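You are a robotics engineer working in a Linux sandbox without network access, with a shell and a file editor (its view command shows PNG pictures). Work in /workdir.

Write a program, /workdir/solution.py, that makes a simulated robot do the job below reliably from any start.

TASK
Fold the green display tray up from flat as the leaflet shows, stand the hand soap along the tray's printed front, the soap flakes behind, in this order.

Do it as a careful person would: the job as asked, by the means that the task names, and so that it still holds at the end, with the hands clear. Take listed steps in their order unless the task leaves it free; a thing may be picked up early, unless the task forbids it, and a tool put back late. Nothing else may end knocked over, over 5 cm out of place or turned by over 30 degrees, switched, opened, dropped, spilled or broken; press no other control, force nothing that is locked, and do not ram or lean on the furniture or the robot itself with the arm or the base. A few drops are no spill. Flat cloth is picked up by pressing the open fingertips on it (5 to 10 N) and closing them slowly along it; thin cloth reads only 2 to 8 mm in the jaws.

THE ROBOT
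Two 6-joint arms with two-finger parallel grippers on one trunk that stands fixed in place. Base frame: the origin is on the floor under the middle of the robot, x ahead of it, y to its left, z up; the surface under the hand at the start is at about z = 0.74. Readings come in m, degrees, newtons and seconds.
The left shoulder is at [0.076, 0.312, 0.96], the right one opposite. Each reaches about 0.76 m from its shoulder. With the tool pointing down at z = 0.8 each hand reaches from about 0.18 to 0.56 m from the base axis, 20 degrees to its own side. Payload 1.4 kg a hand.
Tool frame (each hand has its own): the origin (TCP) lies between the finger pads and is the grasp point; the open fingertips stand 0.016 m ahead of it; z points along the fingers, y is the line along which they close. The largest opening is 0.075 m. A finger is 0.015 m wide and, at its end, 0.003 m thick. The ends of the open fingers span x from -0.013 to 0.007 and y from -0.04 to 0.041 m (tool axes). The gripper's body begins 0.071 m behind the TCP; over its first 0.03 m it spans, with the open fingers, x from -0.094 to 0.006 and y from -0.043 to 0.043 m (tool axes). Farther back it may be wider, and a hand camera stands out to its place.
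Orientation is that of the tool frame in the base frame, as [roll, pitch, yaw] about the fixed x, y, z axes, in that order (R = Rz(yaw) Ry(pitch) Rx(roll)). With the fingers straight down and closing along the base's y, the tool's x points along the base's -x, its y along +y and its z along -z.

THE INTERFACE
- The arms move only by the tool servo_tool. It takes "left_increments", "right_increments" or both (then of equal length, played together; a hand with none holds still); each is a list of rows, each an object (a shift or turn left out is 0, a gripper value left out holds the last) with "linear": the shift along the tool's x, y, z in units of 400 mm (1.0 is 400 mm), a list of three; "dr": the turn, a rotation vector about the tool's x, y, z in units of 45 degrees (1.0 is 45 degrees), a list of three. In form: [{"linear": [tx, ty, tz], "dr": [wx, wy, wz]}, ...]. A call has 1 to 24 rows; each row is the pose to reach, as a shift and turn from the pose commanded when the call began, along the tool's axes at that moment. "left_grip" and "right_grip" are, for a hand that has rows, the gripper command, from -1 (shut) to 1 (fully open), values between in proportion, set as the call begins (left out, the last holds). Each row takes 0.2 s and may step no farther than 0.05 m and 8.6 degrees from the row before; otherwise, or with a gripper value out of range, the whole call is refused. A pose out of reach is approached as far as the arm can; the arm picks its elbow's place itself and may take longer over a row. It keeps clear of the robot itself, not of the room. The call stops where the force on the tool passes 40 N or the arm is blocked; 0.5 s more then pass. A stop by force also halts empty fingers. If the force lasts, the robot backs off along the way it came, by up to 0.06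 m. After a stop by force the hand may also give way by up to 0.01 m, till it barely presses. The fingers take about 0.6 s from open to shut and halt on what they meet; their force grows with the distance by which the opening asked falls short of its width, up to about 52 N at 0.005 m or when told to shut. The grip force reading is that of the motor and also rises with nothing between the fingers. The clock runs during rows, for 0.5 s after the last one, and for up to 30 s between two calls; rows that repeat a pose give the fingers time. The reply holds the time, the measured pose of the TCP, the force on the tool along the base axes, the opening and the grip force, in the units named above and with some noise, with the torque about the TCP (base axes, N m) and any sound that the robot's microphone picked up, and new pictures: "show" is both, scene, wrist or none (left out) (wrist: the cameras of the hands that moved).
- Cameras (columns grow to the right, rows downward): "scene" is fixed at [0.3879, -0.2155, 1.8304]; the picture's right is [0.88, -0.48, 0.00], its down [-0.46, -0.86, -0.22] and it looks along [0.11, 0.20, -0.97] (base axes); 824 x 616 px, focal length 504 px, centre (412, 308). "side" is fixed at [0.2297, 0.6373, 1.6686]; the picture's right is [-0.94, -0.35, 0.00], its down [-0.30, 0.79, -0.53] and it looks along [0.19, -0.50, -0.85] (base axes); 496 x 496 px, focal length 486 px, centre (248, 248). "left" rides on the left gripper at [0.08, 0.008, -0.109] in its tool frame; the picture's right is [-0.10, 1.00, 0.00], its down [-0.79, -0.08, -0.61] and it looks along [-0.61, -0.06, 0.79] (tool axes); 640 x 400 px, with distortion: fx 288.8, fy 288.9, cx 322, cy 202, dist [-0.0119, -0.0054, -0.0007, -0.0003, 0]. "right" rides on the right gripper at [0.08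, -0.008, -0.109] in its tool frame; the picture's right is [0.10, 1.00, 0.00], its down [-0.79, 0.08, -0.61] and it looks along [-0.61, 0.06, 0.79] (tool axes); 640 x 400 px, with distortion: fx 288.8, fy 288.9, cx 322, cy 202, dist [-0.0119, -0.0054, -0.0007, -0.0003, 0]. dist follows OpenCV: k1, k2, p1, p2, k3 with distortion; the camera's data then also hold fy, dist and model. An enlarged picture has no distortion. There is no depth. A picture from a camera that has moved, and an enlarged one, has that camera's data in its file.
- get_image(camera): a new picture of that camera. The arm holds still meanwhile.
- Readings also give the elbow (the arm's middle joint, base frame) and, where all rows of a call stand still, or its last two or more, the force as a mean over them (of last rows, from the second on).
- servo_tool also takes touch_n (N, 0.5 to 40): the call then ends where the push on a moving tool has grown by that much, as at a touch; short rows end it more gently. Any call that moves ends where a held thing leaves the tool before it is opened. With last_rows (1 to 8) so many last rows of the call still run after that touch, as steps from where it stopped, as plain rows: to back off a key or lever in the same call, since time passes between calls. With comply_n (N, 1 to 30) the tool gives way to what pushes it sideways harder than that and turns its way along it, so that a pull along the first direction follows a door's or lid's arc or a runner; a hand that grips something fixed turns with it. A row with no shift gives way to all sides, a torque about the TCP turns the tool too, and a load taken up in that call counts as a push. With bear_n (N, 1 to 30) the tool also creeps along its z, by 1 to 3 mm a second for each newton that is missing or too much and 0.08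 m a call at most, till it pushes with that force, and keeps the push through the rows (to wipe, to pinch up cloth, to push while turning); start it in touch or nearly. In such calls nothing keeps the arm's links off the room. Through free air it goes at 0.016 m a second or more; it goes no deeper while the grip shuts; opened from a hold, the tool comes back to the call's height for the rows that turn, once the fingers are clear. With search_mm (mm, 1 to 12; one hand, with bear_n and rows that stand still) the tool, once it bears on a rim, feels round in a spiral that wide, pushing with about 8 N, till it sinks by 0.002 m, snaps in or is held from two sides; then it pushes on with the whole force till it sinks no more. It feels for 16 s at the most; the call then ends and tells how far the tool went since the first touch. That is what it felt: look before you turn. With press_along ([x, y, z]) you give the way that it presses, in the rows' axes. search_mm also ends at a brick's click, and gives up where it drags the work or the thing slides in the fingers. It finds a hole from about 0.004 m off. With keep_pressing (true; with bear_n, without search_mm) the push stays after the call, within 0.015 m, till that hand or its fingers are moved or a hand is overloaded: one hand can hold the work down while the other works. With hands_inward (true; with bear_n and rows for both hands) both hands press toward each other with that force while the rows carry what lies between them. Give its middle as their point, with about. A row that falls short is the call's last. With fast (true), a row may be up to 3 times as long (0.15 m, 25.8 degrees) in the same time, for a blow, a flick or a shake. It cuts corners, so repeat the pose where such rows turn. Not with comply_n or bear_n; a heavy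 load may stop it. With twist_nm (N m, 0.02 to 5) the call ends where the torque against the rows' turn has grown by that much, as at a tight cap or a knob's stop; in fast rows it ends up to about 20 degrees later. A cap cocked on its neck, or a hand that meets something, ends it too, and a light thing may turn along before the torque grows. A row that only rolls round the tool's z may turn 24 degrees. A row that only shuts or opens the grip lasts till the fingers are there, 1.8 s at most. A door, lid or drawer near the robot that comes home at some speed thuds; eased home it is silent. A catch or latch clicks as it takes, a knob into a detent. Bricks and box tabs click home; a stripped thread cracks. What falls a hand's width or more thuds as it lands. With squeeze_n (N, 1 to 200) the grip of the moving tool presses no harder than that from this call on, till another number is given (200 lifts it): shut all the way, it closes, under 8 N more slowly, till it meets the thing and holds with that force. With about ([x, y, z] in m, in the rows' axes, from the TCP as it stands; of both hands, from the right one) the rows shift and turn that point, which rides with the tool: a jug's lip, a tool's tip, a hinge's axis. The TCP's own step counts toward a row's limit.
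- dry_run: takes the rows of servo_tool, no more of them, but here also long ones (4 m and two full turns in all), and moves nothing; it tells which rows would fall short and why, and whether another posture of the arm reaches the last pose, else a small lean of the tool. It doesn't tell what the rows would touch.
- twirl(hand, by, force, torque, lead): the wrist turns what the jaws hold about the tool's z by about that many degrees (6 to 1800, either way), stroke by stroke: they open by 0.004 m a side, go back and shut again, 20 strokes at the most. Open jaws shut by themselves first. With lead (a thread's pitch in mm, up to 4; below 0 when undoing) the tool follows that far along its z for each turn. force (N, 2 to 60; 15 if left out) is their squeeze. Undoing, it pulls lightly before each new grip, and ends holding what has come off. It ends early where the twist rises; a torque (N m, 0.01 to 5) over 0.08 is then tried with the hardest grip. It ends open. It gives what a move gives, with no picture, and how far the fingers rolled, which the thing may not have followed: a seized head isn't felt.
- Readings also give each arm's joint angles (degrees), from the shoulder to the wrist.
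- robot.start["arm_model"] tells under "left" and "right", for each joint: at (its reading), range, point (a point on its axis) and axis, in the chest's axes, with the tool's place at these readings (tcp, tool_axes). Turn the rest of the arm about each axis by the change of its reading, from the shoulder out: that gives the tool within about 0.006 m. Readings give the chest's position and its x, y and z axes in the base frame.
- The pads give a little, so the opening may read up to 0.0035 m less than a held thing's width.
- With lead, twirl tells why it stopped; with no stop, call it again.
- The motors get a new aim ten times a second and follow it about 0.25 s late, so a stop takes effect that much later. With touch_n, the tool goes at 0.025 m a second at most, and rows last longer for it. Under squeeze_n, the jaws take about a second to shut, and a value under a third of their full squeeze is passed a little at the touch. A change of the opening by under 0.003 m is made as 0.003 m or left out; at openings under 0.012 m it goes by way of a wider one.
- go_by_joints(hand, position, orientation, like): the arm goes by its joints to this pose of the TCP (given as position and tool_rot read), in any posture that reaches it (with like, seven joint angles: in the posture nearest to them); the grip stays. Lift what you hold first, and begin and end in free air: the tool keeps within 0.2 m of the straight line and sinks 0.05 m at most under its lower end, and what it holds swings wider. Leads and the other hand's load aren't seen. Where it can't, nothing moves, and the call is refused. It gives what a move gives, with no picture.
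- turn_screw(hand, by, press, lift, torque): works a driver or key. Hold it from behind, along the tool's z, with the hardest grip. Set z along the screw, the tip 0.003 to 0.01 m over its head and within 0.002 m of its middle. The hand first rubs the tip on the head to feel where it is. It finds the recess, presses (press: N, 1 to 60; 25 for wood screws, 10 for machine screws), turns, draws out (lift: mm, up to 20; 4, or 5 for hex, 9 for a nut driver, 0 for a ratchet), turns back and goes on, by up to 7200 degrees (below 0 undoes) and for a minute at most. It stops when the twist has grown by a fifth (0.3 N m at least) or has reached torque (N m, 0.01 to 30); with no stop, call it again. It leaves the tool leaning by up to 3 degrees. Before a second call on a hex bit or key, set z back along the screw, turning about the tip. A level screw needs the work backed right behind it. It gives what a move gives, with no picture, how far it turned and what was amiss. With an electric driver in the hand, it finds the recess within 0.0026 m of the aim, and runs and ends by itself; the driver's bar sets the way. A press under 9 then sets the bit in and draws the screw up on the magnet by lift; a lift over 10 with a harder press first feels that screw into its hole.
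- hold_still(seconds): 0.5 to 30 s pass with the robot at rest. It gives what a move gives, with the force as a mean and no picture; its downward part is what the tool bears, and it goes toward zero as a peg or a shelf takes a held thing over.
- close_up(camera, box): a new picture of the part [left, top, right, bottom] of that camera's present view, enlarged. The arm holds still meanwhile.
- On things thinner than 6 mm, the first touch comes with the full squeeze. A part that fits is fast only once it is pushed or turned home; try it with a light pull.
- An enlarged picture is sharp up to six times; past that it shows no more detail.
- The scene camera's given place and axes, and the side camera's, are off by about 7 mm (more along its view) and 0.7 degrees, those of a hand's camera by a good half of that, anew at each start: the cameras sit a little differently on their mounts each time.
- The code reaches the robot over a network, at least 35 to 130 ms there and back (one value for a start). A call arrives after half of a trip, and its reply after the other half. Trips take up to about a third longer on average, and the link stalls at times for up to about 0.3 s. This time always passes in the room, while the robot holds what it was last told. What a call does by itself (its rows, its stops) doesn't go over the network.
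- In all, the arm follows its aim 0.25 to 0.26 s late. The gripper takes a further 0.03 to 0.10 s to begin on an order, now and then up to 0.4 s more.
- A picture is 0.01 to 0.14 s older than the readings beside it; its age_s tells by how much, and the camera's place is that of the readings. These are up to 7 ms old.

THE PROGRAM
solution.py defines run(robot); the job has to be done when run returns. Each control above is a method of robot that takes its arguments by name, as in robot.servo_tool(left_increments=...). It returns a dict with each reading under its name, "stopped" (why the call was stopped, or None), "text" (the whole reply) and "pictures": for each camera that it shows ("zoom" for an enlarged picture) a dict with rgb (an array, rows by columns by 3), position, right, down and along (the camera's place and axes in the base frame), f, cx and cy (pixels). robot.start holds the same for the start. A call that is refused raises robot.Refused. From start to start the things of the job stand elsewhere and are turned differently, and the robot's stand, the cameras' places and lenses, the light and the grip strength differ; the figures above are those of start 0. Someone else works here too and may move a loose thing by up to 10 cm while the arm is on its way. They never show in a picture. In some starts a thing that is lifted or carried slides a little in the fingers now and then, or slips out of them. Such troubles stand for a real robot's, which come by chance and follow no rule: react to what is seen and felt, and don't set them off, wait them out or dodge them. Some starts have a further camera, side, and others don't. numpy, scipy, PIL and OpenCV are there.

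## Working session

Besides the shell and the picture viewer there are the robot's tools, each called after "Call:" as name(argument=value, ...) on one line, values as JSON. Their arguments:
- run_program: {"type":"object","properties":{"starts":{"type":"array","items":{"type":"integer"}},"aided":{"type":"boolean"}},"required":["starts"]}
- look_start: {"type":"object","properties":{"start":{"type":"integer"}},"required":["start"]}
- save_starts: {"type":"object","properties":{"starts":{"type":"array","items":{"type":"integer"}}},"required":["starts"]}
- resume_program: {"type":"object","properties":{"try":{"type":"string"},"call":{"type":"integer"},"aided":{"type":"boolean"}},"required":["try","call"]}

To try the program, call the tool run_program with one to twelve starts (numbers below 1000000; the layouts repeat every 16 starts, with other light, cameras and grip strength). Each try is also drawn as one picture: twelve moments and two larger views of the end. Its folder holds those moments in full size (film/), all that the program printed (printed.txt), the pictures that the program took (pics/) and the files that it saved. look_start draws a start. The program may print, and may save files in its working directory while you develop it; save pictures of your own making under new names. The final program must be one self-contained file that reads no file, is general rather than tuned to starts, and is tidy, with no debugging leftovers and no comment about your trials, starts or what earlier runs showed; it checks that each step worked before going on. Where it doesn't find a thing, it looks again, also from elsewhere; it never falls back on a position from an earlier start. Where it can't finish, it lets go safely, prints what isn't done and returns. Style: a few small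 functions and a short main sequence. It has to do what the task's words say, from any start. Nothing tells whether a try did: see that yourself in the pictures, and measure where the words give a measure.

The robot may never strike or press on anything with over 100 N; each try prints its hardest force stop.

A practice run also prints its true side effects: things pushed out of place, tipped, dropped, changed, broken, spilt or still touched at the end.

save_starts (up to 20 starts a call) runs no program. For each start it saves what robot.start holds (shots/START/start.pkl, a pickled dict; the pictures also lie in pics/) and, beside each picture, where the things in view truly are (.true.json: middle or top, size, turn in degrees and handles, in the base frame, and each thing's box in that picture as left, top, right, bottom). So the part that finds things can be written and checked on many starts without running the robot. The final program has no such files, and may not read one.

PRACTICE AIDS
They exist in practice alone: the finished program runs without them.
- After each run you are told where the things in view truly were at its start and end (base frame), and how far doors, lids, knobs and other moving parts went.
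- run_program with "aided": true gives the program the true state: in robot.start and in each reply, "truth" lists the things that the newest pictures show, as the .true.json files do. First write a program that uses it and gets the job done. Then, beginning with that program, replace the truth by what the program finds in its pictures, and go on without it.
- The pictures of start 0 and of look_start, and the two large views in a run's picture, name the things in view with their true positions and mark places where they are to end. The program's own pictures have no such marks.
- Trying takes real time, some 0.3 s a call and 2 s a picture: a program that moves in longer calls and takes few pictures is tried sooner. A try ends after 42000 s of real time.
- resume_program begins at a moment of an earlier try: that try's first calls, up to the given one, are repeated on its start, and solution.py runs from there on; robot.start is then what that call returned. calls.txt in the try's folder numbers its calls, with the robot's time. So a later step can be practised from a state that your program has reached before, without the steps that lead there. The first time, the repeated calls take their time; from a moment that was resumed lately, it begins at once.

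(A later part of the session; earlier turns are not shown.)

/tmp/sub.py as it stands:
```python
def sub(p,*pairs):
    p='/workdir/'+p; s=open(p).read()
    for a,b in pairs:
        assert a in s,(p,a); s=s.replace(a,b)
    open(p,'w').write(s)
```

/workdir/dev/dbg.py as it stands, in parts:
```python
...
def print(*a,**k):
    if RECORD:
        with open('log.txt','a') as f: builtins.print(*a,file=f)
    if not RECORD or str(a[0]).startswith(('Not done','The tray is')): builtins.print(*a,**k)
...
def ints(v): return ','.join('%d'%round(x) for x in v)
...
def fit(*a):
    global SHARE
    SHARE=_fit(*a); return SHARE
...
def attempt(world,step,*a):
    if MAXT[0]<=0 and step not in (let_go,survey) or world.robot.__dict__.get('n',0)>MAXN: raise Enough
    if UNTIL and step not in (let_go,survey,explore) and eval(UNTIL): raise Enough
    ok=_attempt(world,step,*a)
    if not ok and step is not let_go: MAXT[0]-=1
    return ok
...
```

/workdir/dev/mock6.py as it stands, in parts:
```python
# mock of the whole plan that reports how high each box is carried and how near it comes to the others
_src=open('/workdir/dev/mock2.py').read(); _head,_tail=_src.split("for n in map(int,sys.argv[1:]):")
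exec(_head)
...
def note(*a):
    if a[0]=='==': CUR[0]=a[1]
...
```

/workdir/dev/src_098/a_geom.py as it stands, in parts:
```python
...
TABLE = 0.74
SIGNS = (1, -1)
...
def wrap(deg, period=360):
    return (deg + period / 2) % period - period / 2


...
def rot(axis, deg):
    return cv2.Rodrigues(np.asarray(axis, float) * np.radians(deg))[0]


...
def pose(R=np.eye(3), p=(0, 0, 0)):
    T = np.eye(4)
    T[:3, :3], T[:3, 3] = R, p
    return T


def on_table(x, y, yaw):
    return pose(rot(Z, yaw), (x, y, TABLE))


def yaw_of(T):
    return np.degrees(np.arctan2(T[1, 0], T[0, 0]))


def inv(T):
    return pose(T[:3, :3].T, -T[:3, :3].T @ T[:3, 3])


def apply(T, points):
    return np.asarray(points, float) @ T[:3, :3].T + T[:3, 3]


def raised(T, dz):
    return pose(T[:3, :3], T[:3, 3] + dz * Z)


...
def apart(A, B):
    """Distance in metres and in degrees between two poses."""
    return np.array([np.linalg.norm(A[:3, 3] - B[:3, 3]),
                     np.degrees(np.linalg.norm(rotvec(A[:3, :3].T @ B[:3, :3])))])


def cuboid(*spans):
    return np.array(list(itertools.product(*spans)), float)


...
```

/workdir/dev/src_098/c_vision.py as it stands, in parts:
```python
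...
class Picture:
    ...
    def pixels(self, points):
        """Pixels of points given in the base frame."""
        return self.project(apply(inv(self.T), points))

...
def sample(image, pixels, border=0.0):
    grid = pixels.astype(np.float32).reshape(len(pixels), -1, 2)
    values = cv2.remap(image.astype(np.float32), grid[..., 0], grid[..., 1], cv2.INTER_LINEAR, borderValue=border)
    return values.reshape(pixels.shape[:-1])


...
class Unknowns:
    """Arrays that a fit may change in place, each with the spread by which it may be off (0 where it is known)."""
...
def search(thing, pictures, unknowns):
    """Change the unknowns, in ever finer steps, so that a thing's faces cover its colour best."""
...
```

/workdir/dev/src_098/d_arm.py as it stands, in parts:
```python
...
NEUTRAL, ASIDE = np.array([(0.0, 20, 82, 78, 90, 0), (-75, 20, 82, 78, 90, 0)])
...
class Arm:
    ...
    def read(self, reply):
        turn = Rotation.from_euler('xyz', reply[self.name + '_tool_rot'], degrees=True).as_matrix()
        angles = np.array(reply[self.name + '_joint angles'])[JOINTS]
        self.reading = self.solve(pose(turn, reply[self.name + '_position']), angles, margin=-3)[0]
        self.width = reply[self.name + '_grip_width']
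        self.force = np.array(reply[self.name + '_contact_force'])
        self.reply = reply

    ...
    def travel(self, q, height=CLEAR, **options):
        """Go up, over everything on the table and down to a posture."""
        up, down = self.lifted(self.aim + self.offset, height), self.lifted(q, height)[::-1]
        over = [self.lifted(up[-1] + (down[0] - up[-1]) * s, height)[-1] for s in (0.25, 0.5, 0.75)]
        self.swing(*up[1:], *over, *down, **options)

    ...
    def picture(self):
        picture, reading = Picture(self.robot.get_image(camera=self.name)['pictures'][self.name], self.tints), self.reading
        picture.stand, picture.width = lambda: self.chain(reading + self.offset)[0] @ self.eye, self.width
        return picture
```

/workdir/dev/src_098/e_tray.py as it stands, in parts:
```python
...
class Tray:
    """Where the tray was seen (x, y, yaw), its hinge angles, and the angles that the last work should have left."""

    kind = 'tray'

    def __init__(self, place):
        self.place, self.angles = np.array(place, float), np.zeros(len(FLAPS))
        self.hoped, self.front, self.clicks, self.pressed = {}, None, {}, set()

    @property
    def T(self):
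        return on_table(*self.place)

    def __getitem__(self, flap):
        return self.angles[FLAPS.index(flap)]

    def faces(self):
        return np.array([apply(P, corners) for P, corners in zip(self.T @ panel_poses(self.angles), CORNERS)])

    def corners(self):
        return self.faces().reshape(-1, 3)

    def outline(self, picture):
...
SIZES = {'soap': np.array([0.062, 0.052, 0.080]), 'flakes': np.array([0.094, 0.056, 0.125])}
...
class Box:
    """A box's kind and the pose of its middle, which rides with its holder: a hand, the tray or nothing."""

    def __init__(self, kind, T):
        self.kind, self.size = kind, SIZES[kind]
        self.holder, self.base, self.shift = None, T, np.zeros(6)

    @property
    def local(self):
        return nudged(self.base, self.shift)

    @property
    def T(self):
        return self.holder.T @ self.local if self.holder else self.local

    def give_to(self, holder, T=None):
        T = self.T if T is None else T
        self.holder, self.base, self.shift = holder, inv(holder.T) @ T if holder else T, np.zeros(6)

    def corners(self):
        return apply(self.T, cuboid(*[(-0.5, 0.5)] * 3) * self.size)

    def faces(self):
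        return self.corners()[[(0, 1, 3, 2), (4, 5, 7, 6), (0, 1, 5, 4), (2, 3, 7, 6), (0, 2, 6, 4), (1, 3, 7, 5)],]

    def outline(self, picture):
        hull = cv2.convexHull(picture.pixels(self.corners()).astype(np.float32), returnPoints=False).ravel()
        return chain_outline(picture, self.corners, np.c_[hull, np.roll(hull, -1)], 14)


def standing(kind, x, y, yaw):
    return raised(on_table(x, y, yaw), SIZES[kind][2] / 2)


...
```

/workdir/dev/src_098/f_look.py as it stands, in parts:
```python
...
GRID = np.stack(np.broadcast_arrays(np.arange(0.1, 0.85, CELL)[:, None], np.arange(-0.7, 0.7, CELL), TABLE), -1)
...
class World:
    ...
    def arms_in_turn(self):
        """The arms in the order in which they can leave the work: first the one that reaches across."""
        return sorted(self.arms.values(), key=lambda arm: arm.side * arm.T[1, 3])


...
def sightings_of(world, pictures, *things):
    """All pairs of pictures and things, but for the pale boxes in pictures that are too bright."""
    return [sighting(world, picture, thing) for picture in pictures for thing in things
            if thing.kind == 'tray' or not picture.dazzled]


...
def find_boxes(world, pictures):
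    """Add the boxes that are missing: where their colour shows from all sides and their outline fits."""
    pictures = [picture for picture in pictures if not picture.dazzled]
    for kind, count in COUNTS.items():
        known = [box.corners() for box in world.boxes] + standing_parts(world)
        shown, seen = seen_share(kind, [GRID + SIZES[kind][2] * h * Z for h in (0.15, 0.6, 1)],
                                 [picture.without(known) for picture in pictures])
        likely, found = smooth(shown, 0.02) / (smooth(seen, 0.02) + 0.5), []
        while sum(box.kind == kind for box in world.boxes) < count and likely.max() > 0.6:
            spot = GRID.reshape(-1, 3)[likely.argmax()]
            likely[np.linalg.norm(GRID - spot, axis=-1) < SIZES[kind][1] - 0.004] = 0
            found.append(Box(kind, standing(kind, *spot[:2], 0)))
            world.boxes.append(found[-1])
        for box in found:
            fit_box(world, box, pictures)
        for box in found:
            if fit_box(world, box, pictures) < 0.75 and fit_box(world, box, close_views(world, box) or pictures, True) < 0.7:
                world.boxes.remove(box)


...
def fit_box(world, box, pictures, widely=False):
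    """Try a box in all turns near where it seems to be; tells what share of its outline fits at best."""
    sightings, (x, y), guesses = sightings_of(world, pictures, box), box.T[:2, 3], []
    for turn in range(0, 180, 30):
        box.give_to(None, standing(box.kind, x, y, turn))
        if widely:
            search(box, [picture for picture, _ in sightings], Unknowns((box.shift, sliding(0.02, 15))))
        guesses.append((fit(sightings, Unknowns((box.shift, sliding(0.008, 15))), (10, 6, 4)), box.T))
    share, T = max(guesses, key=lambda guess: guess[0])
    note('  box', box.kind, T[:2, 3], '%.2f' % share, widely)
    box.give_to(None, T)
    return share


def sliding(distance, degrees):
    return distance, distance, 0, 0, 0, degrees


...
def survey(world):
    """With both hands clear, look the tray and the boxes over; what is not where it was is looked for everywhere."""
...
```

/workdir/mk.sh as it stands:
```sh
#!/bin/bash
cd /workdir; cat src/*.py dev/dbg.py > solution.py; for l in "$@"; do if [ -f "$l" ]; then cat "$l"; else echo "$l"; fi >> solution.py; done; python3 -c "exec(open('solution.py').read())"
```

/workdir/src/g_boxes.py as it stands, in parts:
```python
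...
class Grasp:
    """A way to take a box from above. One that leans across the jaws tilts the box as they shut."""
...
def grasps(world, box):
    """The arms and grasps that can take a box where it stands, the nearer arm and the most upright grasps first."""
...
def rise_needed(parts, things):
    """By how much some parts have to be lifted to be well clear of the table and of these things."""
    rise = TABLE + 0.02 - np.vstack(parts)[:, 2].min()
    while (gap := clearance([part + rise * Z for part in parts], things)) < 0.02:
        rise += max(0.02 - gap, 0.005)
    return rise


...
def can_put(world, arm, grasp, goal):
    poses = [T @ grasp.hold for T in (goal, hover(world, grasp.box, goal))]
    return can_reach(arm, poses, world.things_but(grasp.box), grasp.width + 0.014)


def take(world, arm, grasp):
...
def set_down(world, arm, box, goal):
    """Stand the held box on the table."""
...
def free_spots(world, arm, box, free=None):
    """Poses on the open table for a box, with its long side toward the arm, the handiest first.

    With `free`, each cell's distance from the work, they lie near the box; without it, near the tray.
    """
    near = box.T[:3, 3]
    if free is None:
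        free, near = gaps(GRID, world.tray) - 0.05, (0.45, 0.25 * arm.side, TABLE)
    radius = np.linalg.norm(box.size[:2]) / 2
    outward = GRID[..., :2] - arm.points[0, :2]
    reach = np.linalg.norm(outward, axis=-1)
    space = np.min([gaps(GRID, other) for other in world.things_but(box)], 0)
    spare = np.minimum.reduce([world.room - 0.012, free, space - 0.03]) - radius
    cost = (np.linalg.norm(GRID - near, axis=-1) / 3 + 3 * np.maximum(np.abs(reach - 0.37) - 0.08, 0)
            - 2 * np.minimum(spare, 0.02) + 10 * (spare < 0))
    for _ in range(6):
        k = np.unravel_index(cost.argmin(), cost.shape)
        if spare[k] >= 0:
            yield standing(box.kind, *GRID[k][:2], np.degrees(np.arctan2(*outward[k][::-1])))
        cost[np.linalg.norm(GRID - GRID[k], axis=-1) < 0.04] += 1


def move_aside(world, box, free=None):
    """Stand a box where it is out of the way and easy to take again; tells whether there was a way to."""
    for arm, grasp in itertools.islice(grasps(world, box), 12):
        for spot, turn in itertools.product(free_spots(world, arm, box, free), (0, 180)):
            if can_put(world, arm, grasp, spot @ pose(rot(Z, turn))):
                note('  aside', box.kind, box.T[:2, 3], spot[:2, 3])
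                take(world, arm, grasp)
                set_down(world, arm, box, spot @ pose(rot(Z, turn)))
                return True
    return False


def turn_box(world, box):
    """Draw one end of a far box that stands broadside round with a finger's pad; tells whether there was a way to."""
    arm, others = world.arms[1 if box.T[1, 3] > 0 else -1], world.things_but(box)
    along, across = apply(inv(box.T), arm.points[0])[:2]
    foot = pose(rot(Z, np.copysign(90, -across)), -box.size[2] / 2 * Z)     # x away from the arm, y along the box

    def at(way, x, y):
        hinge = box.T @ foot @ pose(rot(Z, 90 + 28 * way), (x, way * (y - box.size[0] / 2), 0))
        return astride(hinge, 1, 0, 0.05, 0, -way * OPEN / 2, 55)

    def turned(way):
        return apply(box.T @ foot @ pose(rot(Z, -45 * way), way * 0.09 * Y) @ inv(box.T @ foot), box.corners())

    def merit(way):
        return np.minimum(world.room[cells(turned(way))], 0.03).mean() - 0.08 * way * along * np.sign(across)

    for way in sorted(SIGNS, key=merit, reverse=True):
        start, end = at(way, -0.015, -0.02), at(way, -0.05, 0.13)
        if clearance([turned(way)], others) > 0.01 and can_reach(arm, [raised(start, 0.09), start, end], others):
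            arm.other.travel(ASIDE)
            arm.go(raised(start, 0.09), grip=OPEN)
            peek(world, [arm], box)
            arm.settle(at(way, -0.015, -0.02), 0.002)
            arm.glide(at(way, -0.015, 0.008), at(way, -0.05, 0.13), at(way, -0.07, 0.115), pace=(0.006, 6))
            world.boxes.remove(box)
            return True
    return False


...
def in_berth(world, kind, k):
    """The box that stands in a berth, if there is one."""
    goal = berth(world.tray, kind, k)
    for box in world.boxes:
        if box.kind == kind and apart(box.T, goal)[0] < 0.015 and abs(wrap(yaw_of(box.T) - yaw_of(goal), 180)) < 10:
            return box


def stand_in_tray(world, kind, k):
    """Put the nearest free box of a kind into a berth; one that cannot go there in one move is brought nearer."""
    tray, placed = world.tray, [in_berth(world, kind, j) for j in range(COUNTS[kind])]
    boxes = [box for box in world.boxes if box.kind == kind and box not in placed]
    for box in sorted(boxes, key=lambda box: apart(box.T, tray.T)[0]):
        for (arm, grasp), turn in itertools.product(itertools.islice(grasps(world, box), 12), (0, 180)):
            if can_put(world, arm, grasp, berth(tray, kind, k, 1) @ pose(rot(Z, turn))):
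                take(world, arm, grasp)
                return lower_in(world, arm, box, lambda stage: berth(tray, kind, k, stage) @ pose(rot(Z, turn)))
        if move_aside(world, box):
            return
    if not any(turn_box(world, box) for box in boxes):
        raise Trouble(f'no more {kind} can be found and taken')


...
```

```bash
cd /workdir && python3 - <<'E'
exec(open('/workdir/dev/sub.py').read())
sub('src/e_tray.py',
('''    """A box's kind and the pose of its middle, which rides with its holder: a hand, the tray or nothing."""
''','''    """A box's size as it stands or lies, and the pose of its middle, which rides with its holder (a hand or the tray)."""
'''),
('''    @property
    def local(self):''','''    @property
    def fallen(self):
        return self.size[2] < self.size[0]

    @property
    def local(self):'''),
('''def standing(kind, x, y, yaw):
    return raised(on_table(x, y, yaw), SIZES[kind][2] / 2)''','''def resting(size, x, y, yaw):
    return raised(on_table(x, y, yaw), size[2] / 2)'''))
sub('src/f_look.py',
("Box(kind, standing(kind, *spot[:2], 0))","Box(kind, resting(SIZES[kind], *spot[:2], 0))"),
('''    """Try a box in all turns near where it seems to be; tells what share of its outline fits at best."""
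    sightings, (x, y), guesses = sightings_of(world, pictures, box), box.T[:2, 3], []
    for turn in range(0, 180, 30):
        box.give_to(None, standing(box.kind, x, y, turn))
        if widely:
            search(box, [picture for picture, _ in sightings], Unknowns((box.shift, sliding(0.02, 15))))
        guesses.append((fit(sightings, Unknowns((box.shift, sliding(0.008, 15))), (10, 6, 4)), box.T))
    share, T = max(guesses, key=lambda guess: guess[0])
    note('  box', box.kind, T[:2, 3], '%.2f' % share, widely)
    box.give_to(None, T)
    return share
''','''    """Try a box in all turns near where it seems to be, `widely` also lying; tells what share of its outline fits."""
    sightings, (x, y), guesses = sightings_of(world, pictures, box), box.T[:2, 3], []
    for axes, turn in itertools.product(([0, 1, 2], [2, 0, 1], [2, 1, 0])[:3 if widely else 1], range(0, 180, 30)):
        box.size = SIZES[box.kind][axes]
        box.give_to(None, resting(box.size, x, y, turn))
        if widely:
            search(box, [picture for picture, _ in sightings], Unknowns((box.shift, sliding(0.02, 15))))
        share = fit(sightings, Unknowns((box.shift, sliding(0.008, 15))), (10, 6, 4))
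        guesses.append((share - 0.08 * box.fallen, box.size, box.T))
    note('  lying', np.reshape([g[0] for g in guesses], (3, 6)).max(1).round(2)) if widely else 0
    share, box.size, T = max(guesses, key=lambda guess: guess[0])
    note('  box', box.kind, T[:2, 3], '%.2f' % share, widely)
    box.give_to(None, T)
    if box.fallen and sum(lighter_ahead(box, picture) for picture, _ in sightings) < 0:
        box.give_to(None, T @ pose(rot(Z, 180)))
    return share


def lighter_ahead(box, picture):
    """How much lighter a fallen box is at the end that its x points to; a dark band runs along its foot."""
    _, side, top = np.sign(apply(inv(box.T), picture.T[:3, 3])) / 2
    across = np.linspace(-0.3, 0.3, 7)
    points = np.r_[cuboid([0.41], across, [top]), cuboid([0.41], [side], across)] * box.size
    light = np.where(picture.blocked, np.nan, picture.light)
    ahead, behind = (sample(light, picture.pixels(apply(box.T, points * (end, 1, 1))), np.nan) for end in SIGNS)
    note('  band', np.nansum(ahead - behind).round(2))
    return np.nansum(ahead - behind)
'''))
s=open('src/g_boxes.py').read()
a=s.index("def move_aside"); b=s.index("def turn_box")
s=s[:a]+'''def relocate(world, box, choices, turns, free=None):
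    """Take a box by one of these grasps to a free spot, turned in one of these ways; tells whether there was a way to."""
    for arm, grasp in itertools.islice(choices, 12):
        for spot, turn in itertools.product(free_spots(world, arm, box, free), turns):
            if can_put(world, arm, grasp, spot @ turn):
                note('  aside', box.kind, box.T[:2, 3], spot[:2, 3])
                take(world, arm, grasp)
                set_down(world, arm, box, spot @ turn)
                return True
    return False


def move_aside(world, box, free=None):
    """Put a box where it is out of the way and easy to take again: a fallen one with its top toward the arm."""
    turns = (180, 110, -110) if box.fallen else (0, 180)
    return relocate(world, box, grasps(world, box), [pose(rot(Z, turn)) for turn in turns], free)


def stand_up(world, box):
    """Take a fallen box aslant from its top end and stand it on its foot, where it is to be found anew."""
    aslant = ((arm, grasp) for arm, grasp in grasps(world, box) if grasp.hold[0, 2] < -0.6)
    turns = [pose(rot(Z, turn) @ rot(Y, -90), (box.size[0] - box.size[2]) / 2 * Z) for turn in (70, -70, 0)]
    if relocate(world, box, aslant, turns):
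        world.boxes.remove(box)
    return box not in world.boxes


'''+s[b:]
open('src/g_boxes.py','w').write(s)
sub('src/g_boxes.py',
("yield standing(box.kind, *GRID","yield resting(box.size, *GRID"),
("rise = TABLE + 0.02 - np.vstack(parts)[:, 2].min()","rise = TABLE + 0.024 - np.vstack(parts)[:, 2].min()"),
("        if box.kind == kind and apart(box.T, goal)[0] < 0.015 and abs(wrap(yaw_of(box.T) - yaw_of(goal), 180)) < 10:",
 "        askew = box.fallen or abs(wrap(yaw_of(box.T) - yaw_of(goal), 180)) > 10\n        if box.kind == kind and apart(box.T, goal)[0] < 0.015 and not askew:"),
('''    boxes = [box for box in world.boxes if box.kind == kind and box not in placed]
''','''    if any(stand_up(world, box) or move_aside(world, box) for box in world.boxes if box.fallen):
        return
    boxes = [box for box in world.boxes if box.kind == kind and box not in placed and not box.fallen]
'''))
sub('dev/mock2.py',("standing(box.kind,","resting(box.size,"))
E
grep -n "standing(" src/*.py dev/dbg.py dev/lay.py
cat > dev/e7.py <<'E'
# lay boxes down on purpose, then let the program find them and stand them up
def lay(world,box,across,yaws):
    axis=Y if across==1 else X
    G=((a,g) for a,g in grasps(world,box) if g.pitch in(45,-30) and g.width==box.size[across] and not g.lean)
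    turns=[pose(rot(Z,t)@rot(axis,s*90),(box.size[1-across]-box.size[2])/2*Z) for t in yaws for s in SIGNS]
    ok=relocate(world,box,G,turns); print('laid',box.kind,across,ok)
    if ok: world.boxes.remove(box)
def spin(world,box):
    print('spin',relocate(world,box,grasps(world,box),[pose(rot(Z,t)) for t in (20,-20,50,-50)]))
def truths(world):
    print('TRUE',[(x['name'][:6],np.round(x['centre'],3).tolist(),x['yaw']) for x in world.robot.last if x['name'].endswith('box')])
    print('SEEN',[(b.kind,b.T[:3,3].round(3).tolist(),round(yaw_of(b.T))) for b in world.boxes])
def work(world):
    survey(world)
    for kind,across in (('soap',0),('flakes',1),('soap',1)):
        B=sorted([b for b in world.boxes if b.kind==kind and not b.fallen],key=lambda b:b.T[0,3])
        attempt(world,lay,B[0],across,range(0,360,30)); survey(world); truths(world)
    F=[b for b in world.boxes if b.fallen]
    if F: attempt(world,spin,F[0]); world.boxes.remove(F[0]) if F[0] in world.boxes else 0; survey(world); truths(world)
    for _ in range(8):
        if not any(b.fallen for b in world.boxes): break
        attempt(world,lambda world:any(stand_up(world,box) or move_aside(world,box) for box in world.boxes if box.fallen)); survey(world); truths(world)
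    for arm in world.arms_in_turn(): arm.travel(ASIDE,0.21)
def next_step(world): return None
E
./mk.sh dev/e7.py; timeout 300 python3 dev/mock6.py 0 5 13 | tail -n 1
```

```text
carries 28 high early 0.07 mean h 0.039 least gaps [0.02  0.02  0.02  0.021 0.022 0.022] least room [0.055 0.055 0.055 0.055]
```

Call:
run_program(starts=[82,86,88,91], aided=true)

```text
start 82: the program ran to its end; ended at 561 s after 215 calls; force stops 0; side effects: none; picture: runs/099_start82/film.png
truly, at the start (base frame, m): green display tray middle [0.398, -0.09, 0.741], turned -134.0 degrees; hand soap box middle [0.374, 0.274, 0.78], turned -84.0 degrees; hand soap box middle [0.575, 0.324, 0.78], turned 49.0 degrees; hand soap box middle [0.267, 0.352, 0.78], turned -133.0 degrees; soap flakes box middle [0.313, -0.49, 0.802], turned 79.0 degrees; soap flakes box middle [0.432, -0.392, 0.802], turned -40.0 degrees; green display tray right back ear middle [0.369, -0.245, 0.741], turned to 0.0 degrees (shut 90.0, open 0.0); green display tray right inner wall middle [0.263, -0.229, 0.741], turned to 0.0 degrees (shut 90.0, open 0.0); green display tray right wall top middle [0.283, -0.208, 0.741], turned to 0.0 degrees (shut 90.0, open 0.0); green display tray right outer wall middle [0.304, -0.187, 0.741], turned to 0.0 degrees (shut 90.0, open 0.0); green display tray left front ear middle [0.428, 0.065, 0.741], turned to 0.0 degrees (shut 90.0, open 0.0)
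truly, at the end (base frame, m): green display tray middle [0.398, -0.09, 0.741], turned -134.0 degrees; hand soap box middle [0.374, 0.274, 0.78], turned -84.0 degrees; hand soap box middle [0.575, 0.324, 0.78], turned 49.0 degrees; hand soap box middle [0.267, 0.352, 0.78], turned -133.0 degrees; soap flakes box middle [0.525, -0.295, 0.802], turned 110.0 degrees; soap flakes box middle [0.432, -0.392, 0.802], turned -40.0 degrees
truly, parts that move: green display tray right back ear turns from 90 (shut) to 0 (open) degrees: 0 at the start, 0 to 0 on the way, 0 at the end; green display tray right inner wall turns from 90 (shut) to 0 (open) degrees: 0 at the start, 0 to 0 on the way, 0 at the end; green display tray right wall top turns from 90 (shut) to 0 (open) degrees: 0 at the start, 0 to 0 on the way, 0 at the end; green display tray right outer wall turns from 90 (shut) to 0 (open) degrees: 0 at the start, 0 to 0 on the way, 0 at the end; green display tray left front ear turns from 90 (shut) to 0 (open) degrees: 0 at the start, 0 to 0 on the way, 0 at the end; green display tray left inner wall turns from 90 (shut) to 0 (open) degrees: 0 at the start, 0 to 0 on the way, 0 at the end; green display tray left wall top turns from 90 (shut) to 0 (open) degrees: 0 at the start, 0 to 0 on the way, 0 at the end; green display tray left outer wall turns from 90 (shut) to 0 (open) degrees: 0 at the start, 0 to 0 on the way, 0 at the end
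The tray is folded and filled.

start 86: the program ran to its end; ended at 762 s after 329 calls; force stops 0; side effects: none; picture: runs/099_start86/film.png
truly, at the start (base frame, m): green display tray middle [0.416, 0.005, 0.741], turned 102.0 degrees; hand soap box middle [0.399, 0.408, 0.78], turned -163.0 degrees; hand soap box middle [0.348, 0.308, 0.78], turned -81.0 degrees; hand soap box middle [0.601, 0.106, 0.78], turned 93.0 degrees; soap flakes box middle [0.311, -0.308, 0.802], turned -142.0 degrees; soap flakes box middle [0.439, -0.339, 0.802], turned 2.0 degrees; green display tray right inner wall middle [0.377, 0.195, 0.741], turned to 0.0 degrees (shut 90.0, open 0.0); green display tray right wall top middle [0.383, 0.167, 0.741], turned to 0.0 degrees (shut 90.0, open 0.0); green display tray left back ear middle [0.358, -0.142, 0.741], turned to 0.0 degrees (shut 90.0, open 0.0); green display tray right outer wall middle [0.389, 0.137, 0.741], turned to 0.0 degrees (shut 90.0, open 0.0); green display tray back wall middle [0.33, -0.013, 0.741], turned to 0.0 degrees (shut 90.0, open 0.0); green display tray right front ear middle [0.475, 0.152, 0.741], turned to 0.0 degrees (shut 90.0, open 0.0); green display tray right back ear middle [0.305, 0.117, 0.741], turned to 0.0 degrees (shut 90.0, open 0.0); green display tray left outer wall middle [0.444, -0.127, 0.741], turned to 0.0 degrees (shut 90.0, open 0.0); green display tray left wall top middle [0.45, -0.156, 0.741], turned to 0.0 degrees (shut 90.0, open 0.0); green display tray left inner wall middle [0.455, -0.185, 0.741], turned to 0.0 degrees (shut 90.0, open 0.0)
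truly, at the end (base frame, m): green display tray middle [0.416, 0.005, 0.741], turned 102.0 degrees; hand soap box middle [0.399, 0.408, 0.78], turned -163.0 degrees; hand soap box middle [0.348, 0.308, 0.78], turned -81.0 degrees; hand soap box middle [0.601, 0.106, 0.78], turned 93.0 degrees; soap flakes box middle [0.465, -0.482, 0.787], turned -7.0 degrees; soap flakes box middle [0.439, -0.339, 0.802], turned 2.0 degrees
truly, parts that move: green display tray right inner wall turns from 90 (shut) to 0 (open) degrees: 0 at the start, 0 to 0 on the way, 0 at the end; green display tray right wall top turns from 90 (shut) to 0 (open) degrees: 0 at the start, 0 to 0 on the way, 0 at the end; green display tray left back ear turns from 90 (shut) to 0 (open) degrees: 0 at the start, 0 to 0 on the way, 0 at the end; green display tray right outer wall turns from 90 (shut) to 0 (open) degrees: 0 at the start, 0 to 0 on the way, 0 at the end; green display tray back wall turns from 90 (shut) to 0 (open) degrees: 0 at the start, 0 to 0 on the way, 0 at the end; green display tray right front ear turns from 90 (shut) to 0 (open) degrees: 0 at the start, 0 to 0 on the way, 0 at the end; green display tray right back ear turns from 90 (shut) to 0 (open) degrees: 0 at the start, 0 to 0 on the way, 0 at the end; green display tray left outer wall turns from 90 (shut) to 0 (open) degrees: 0 at the start, 0 to 0 on the way, 0 at the end
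The tray is folded and filled.

start 88: the program ran to its end; ended at 621 s after 234 calls; force stops 0; side effects: none; picture: runs/099_start88/film.png
truly, at the start (base frame, m): green display tray middle [0.489, -0.07, 0.741], turned 89.0 degrees; hand soap box middle [0.328, 0.37, 0.78], turned -32.0 degrees; hand soap box middle [0.494, 0.279, 0.78], turned -84.0 degrees; hand soap box middle [0.339, 0.166, 0.78], turned -36.0 degrees; soap flakes box middle [0.318, -0.257, 0.802], turned 5.0 degrees; soap flakes box middle [0.495, -0.41, 0.802], turned -109.0 degrees; green display tray left back ear middle [0.4, -0.2, 0.741], turned to 0.0 degrees (shut 90.0, open 0.0); green display tray back wall middle [0.401, -0.068, 0.741], turned to 0.0 degrees (shut 90.0, open 0.0); green display tray right back ear middle [0.405, 0.064, 0.741], turned to 0.0 degrees (shut 90.0, open 0.0); green display tray left outer wall middle [0.486, -0.204, 0.741], turned to 0.0 degrees (shut 90.0, open 0.0); green display tray left wall top middle [0.486, -0.234, 0.741], turned to 0.0 degrees (shut 90.0, open 0.0); green display tray left inner wall middle [0.485, -0.264, 0.741], turned to 0.0 degrees (shut 90.0, open 0.0); green display tray right inner wall middle [0.493, 0.125, 0.741], turned to 0.0 degrees (shut 90.0, open 0.0); green display tray right wall top middle [0.492, 0.095, 0.741], turned to 0.0 degrees (shut 90.0, open 0.0); green display tray right outer wall middle [0.492, 0.065, 0.741], turned to 0.0 degrees (shut 90.0, open 0.0); green display tray left front ear middle [0.573, -0.203, 0.741], turned to 0.0 degrees (shut 90.0, open 0.0)
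truly, at the end (base frame, m): green display tray middle [0.489, -0.07, 0.741], turned 89.0 degrees; hand soap box middle [0.328, 0.37, 0.78], turned -32.0 degrees; hand soap box middle [0.494, 0.279, 0.78], turned -84.0 degrees; hand soap box middle [0.339, 0.166, 0.78], turned -36.0 degrees; soap flakes box middle [0.34, -0.421, 0.802], turned 45.0 degrees; soap flakes box middle [0.495, -0.41, 0.802], turned -109.0 degrees
truly, parts that move: green display tray left back ear turns from 90 (shut) to 0 (open) degrees: 0 at the start, 0 to 0 on the way, 0 at the end; green display tray back wall turns from 90 (shut) to 0 (open) degrees: 0 at the start, 0 to 0 on the way, 0 at the end; green display tray right back ear turns from 90 (shut) to 0 (open) degrees: 0 at the start, 0 to 0 on the way, 0 at the end; green display tray left outer wall turns from 90 (shut) to 0 (open) degrees: 0 at the start, 0 to 0 on the way, 0 at the end; green display tray left wall top turns from 90 (shut) to 0 (open) degrees: 0 at the start, 0 to 0 on the way, 0 at the end; green display tray left inner wall turns from 90 (shut) to 0 (open) degrees: 0 at the start, 0 to 0 on the way, 0 at the end; green display tray right inner wall turns from 90 (shut) to 0 (open) degrees: 0 at the start, 0 to 0 on the way, 0 at the end; green display tray right wall top turns from 90 (shut) to 0 (open) degrees: 0 at the start, 0 to 0 on the way, 0 at the end
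The tray is folded and filled.

start 91: the program ran to its end; ended at 550 s after 212 calls; force stops 0; side effects: none; picture: runs/099_start91/film.png
truly, at the start (base frame, m): green display tray middle [0.447, -0.097, 0.741], turned 72.0 degrees; hand soap box middle [0.422, 0.413, 0.78], turned -158.0 degrees; hand soap box middle [0.537, 0.287, 0.78], turned 42.0 degrees; hand soap box middle [0.636, 0.243, 0.78], turned 170.0 degrees; soap flakes box middle [0.344, -0.389, 0.802], turned -139.0 degrees; soap flakes box middle [0.486, -0.369, 0.802], turned 128.0 degrees; green display tray left back ear middle [0.324, -0.196, 0.741], turned to 0.0 degrees (shut 90.0, open 0.0); green display tray left outer wall middle [0.406, -0.225, 0.741], turned to 0.0 degrees (shut 90.0, open 0.0); green display tray left wall top middle [0.397, -0.254, 0.741], turned to 0.0 degrees (shut 90.0, open 0.0); green display tray left inner wall middle [0.388, -0.282, 0.741], turned to 0.0 degrees (shut 90.0, open 0.0); green display tray back wall middle [0.363, -0.07, 0.741], turned to 0.0 degrees (shut 90.0, open 0.0); green display tray left front ear middle [0.489, -0.249, 0.741], turned to 0.0 degrees (shut 90.0, open 0.0); green display tray front wall middle [0.531, -0.123, 0.741], turned to 0.0 degrees (shut 90.0, open 0.0); green display tray right back ear middle [0.404, 0.056, 0.741], turned to 0.0 degrees (shut 90.0, open 0.0); green display tray right outer wall middle [0.488, 0.032, 0.741], turned to 0.0 degrees (shut 90.0, open 0.0); green display tray right wall top middle [0.497, 0.061, 0.741], turned to 0.0 degrees (shut 90.0, open 0.0)
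truly, at the end (base frame, m): green display tray middle [0.447, -0.097, 0.741], turned 72.0 degrees; hand soap box middle [0.422, 0.413, 0.78], turned -158.0 degrees; hand soap box middle [0.537, 0.287, 0.78], turned 42.0 degrees; hand soap box middle [0.636, 0.243, 0.78], turned 170.0 degrees; soap flakes box middle [0.359, -0.442, 0.802], turned -135.0 degrees; soap flakes box middle [0.486, -0.369, 0.802], turned 128.0 degrees
truly, parts that move: green display tray left back ear turns from 90 (shut) to 0 (open) degrees: 0 at the start, 0 to 0 on the way, 0 at the end; green display tray left outer wall turns from 90 (shut) to 0 (open) degrees: 0 at the start, 0 to 0 on the way, 0 at the end; green display tray left wall top turns from 90 (shut) to 0 (open) degrees: 0 at the start, 0 to 0 on the way, 0 at the end; green display tray left inner wall turns from 90 (shut) to 0 (open) degrees: 0 at the start, 0 to 0 on the way, 0 at the end; green display tray back wall turns from 90 (shut) to 0 (open) degrees: 0 at the start, 0 to 0 on the way, 0 at the end; green display tray left front ear turns from 90 (shut) to 0 (open) degrees: 0 at the start, 0 to 0 on the way, 0 at the end; green display tray front wall turns from 90 (shut) to 0 (open) degrees: 0 at the start, 0 to 0 on the way, 0 at the end; green display tray right back ear turns from 90 (shut) to 0 (open) degrees: 0 at the start, 0 to 0 on the way, 0 at the end
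The tray is folded and filled.
```

```bash
cd /workdir && rm -rf runs/*/pics; for s in 82 86; do echo "-- $s"; grep -v -E '^\[|  pk .* (1.00|0.9)|SEEN|calibr|edge' runs/099_start$s/log.txt | sed -E "s/\('hand s[^)]*\), //g" | awk '/laid/{f=1} f' | cut -c1-200 | head -50; done
```

```text
-- 82
laid soap 0 False
TRUE [('soap f', [0.313, -0.49, 0.802], 79.0), ('soap f', [0.432, -0.392, 0.802], -40.0)]
  aside flakes [ 0.3135 -0.4915] [ 0.51 -0.3 ]
  grip -90 45 0 0.0552
  pk 59 r 0.64 tip 0,0,0 f -1,1,-1,-1,-3,-1
laid flakes 1 True
  box flakes [ 0.4998 -0.2818] 0.25 False
  box flakes [ 0.5118 -0.2836] 0.44 False
  lying [0.4  0.36 0.89]
  box flakes [ 0.5161 -0.3008] 0.89 True
  band 4.15
  band 3.44
TRUE [('soap f', [0.516, -0.3, 0.787], -7.0), ('soap f', [0.432, -0.392, 0.802], -40.0)]
laid soap 1 False
TRUE [('soap f', [0.516, -0.3, 0.787], -7.0), ('soap f', [0.432, -0.392, 0.802], -40.0)]
  aside flakes [ 0.5161 -0.3008] [ 0.295 -0.47 ]
  grip 90 0 0 0.0552
spin True
  box flakes [ 0.2617 -0.4426] 0.22 False
  box flakes [ 0.271  -0.4477] 0.26 False
  lying [0.54 0.36 0.92]
  box flakes [ 0.2942 -0.4732] 0.92 True
  band 1.37
  band 1.99
TRUE [('soap f', [0.3, -0.471, 0.787], -90.0), ('soap f', [0.432, -0.392, 0.802], -40.0)]
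  aside flakes [ 0.2942 -0.4732] [ 0.295 -0.47 ]
  pk 151 r 0.89 tip 2,0,1 f 2,3,0,0,0,0
  grip 90 0 0 0.0552
TRUE [('soap f', [0.3, -0.47, 0.787], 167.0), ('soap f', [0.432, -0.392, 0.802], -40.0)]
  aside flakes [ 0.295 -0.47 ] [ 0.52  -0.295]
  grip -90 45 0 0.0551
  pk 183 r 0.61 tip 0,0,0 f 1,0,-1,-1,-1,0
  box flakes [ 0.5233 -0.2938] 0.93 False
  box flakes [ 0.5232 -0.2937] 0.93 False
TRUE [('soap f', [0.525, -0.295, 0.802], 110.0), ('soap f', [0.432, -0.392, 0.802], -40.0)]
The tray is folded and filled.
-- 86
laid soap 0 False
TRUE [('soap f', [0.311, -0.308, 0.802], -142.0), ('soap f', [0.439, -0.339, 0.802], 2.0)]
  aside flakes [ 0.3135 -0.3089] [ 0.45  -0.475]
  grip 90 45 0 0.0548
laid flakes 1 True
  box flakes [ 0.4342 -0.488 ] 0.46 False
  box flakes [ 0.4385 -0.4885] 0.47 False
  lying [0.51 0.15 0.92]
  box flakes [ 0.4511 -0.482 ] 0.92 True
  band -3.95
  band -2.4
TRUE [('soap f', [0.449, -0.479, 0.787], 79.0), ('soap f', [0.439, -0.339, 0.802], 2.0)]
laid soap 1 False
TRUE [('soap f', [0.449, -0.479, 0.787], 79.0), ('soap f', [0.439, -0.339, 0.802], 2.0)]
  aside flakes [ 0.4511 -0.482 ] [ 0.465 -0.485]
  pk 107 r 0.88 tip 1,0,1 f 1,1,0,0,0,-1
  grip 90 0 0 0.0551
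  pk 116 r 0.83 tip 0,0,0 f 2,0,0,0,0,-1
spin True
  box flakes [ 0.4501 -0.4871] 0.59 False
  box flakes [ 0.4506 -0.487 ] 0.59 False
  lying [0.58 0.44 0.9 ]
  box flakes [ 0.4657 -0.4917] 0.90 True
  band 0.42
  band 1.02
TRUE [('soap f', [0.464, -0.488, 0.787], 106.0), ('soap f', [0.439, -0.339, 0.802], 2.0)]
  aside flakes [ 0.4657 -0.4917] [ 0.465 -0.485]
  grip 90 0 0 0.0548
TRUE [('soap f', [0.459, -0.481, 0.787], 175.0), ('soap f', [0.439, -0.339, 0.802], 2.0)]
  aside flakes [ 0.465 -0.485] [ 0.465 -0.485]
  grip 90 0 0 0.0551
TRUE [('soap f', [0.464, -0.481, 0.787], -2.0), ('soap f', [0.439, -0.339, 0.802], 2.0)]
  aside flakes [ 0.465 -0.485] [ 0.465 -0.485]
  grip 90 0 0 0.0548
TRUE [('soap f', [0.462, -0.479, 0.787], 180.0), ('soap f', [0.439, -0.339, 0.802], 2.0)]
  aside flakes [ 0.465 -0.485] [ 0.465 -0.485]
  grip 90 0 0 0.0548
TRUE [('soap f', [0.466, -0.481, 0.787], -153.0), ('soap f', [0.439, -0.339, 0.802], 2.0)]
  aside flakes [ 0.465 -0.485] [ 0.465 -0.485]
  grip 90 0 0 0.0548
TRUE [('soap f', [0.467, -0.48, 0.787], -7.0), ('soap f', [0.439, -0.339, 0.802], 2.0)]
  aside flakes [ 0.465 -0.485] [ 0.465 -0.485]
  grip 90 0 0 0.0548
TRUE [('soap f', [0.466, -0.482, 0.787], -21.0), ('soap f', [0.439, -0.339, 0.802], 2.0)]
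  aside flakes [ 0.465 -0.485] [ 0.465 -0.485]
  grip 90 0 0 0.0548
TRUE [('soap f', [0.464, -0.481, 0.787], -4.0), ('soap f', [0.439, -0.339, 0.802], 2.0)]
  aside flakes [ 0.465 -0.485] [ 0.465 -0.485]
  grip 90 0 0 0.0548
TRUE [('soap f', [0.465, -0.482, 0.787], -7.0), ('soap f', [0.439, -0.339, 0.802], 2.0)]
```

```bash
cd /workdir && python3 - <<'E'
exec(open('/workdir/dev/sub.py').read())
sub('src/g_boxes.py',
('''def relocate(world, box, choices, turns, free=None):
    """Take a box by one of these grasps to a free spot, turned in one of these ways; tells whether there was a way to."""
    for arm, grasp in itertools.islice(choices, 12):
        for spot, turn in itertools.product(free_spots(world, arm, box, free), turns):
            if can_put(world, arm, grasp, spot @ turn):
''','''def relocate(world, box, choices, turns, free=None, then=()):
    """Take a box by one of some grasps to a free spot, turned in one of some ways; tells whether there was a way to.

    `then` holds grasps that it has to allow where it comes to rest.
    """
    for arm, grasp in itertools.islice(choices, 12):
        for spot, turn in itertools.product(free_spots(world, arm, box, free), turns):
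            if all(can_put(world, arm, each, spot @ turn) for each in (grasp, *then)):
'''),
('''    """Put a box where it is out of the way and easy to take again: a fallen one with its top toward the arm."""
    turns = (180, 110, -110) if box.fallen else (0, 180)
    return relocate(world, box, grasps(world, box), [pose(rot(Z, turn)) for turn in turns], free)
''','''    """Put a box where it is out of the way and easy to take again, or to stand up."""
    turns, then = ((180, 140, -140, 105, -105), [Grasp(box, -90, 45, 0)]) if box.fallen else ((0, 180), [])
    return relocate(world, box, grasps(world, box), [pose(rot(Z, turn)) for turn in turns], free, then)
'''),
("space - 0.03]) - radius","space - (0.06 if box.fallen else 0.03)]) - radius"))
sub('dev/e7.py',("(box.size[1-across]-box.size[2])/2*Z)","((box.size[1-across]-box.size[2])/2+0.02*(box.kind=='soap'))*Z)"),
("(('soap',0),('flakes',1),('soap',1))","(('soap',0),('soap',1),('flakes',1))"),
("print('TRUE',[(x['name'][:6],np.round(x['centre'],3).tolist(),x['yaw']) for x in world.robot.last if x['name'].endswith('box')])","print('TRUE',*[x['name'][0]+ints(np.array(x['centre'])*1000-(0,0,740)) for x in world.robot.last if x['name'].endswith('box')])"),
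("print('SEEN',[(b.kind,b.T[:3,3].round(3).tolist(),round(yaw_of(b.T))) for b in world.boxes])","print('SEEN',*[b.kind[0]+ints(b.T[:3,3]*1000-(0,0,740))+'/%d'%yaw_of(b.T) for b in world.boxes])"))
E
./mk.sh dev/e7.py
```

```text
(no output)
```

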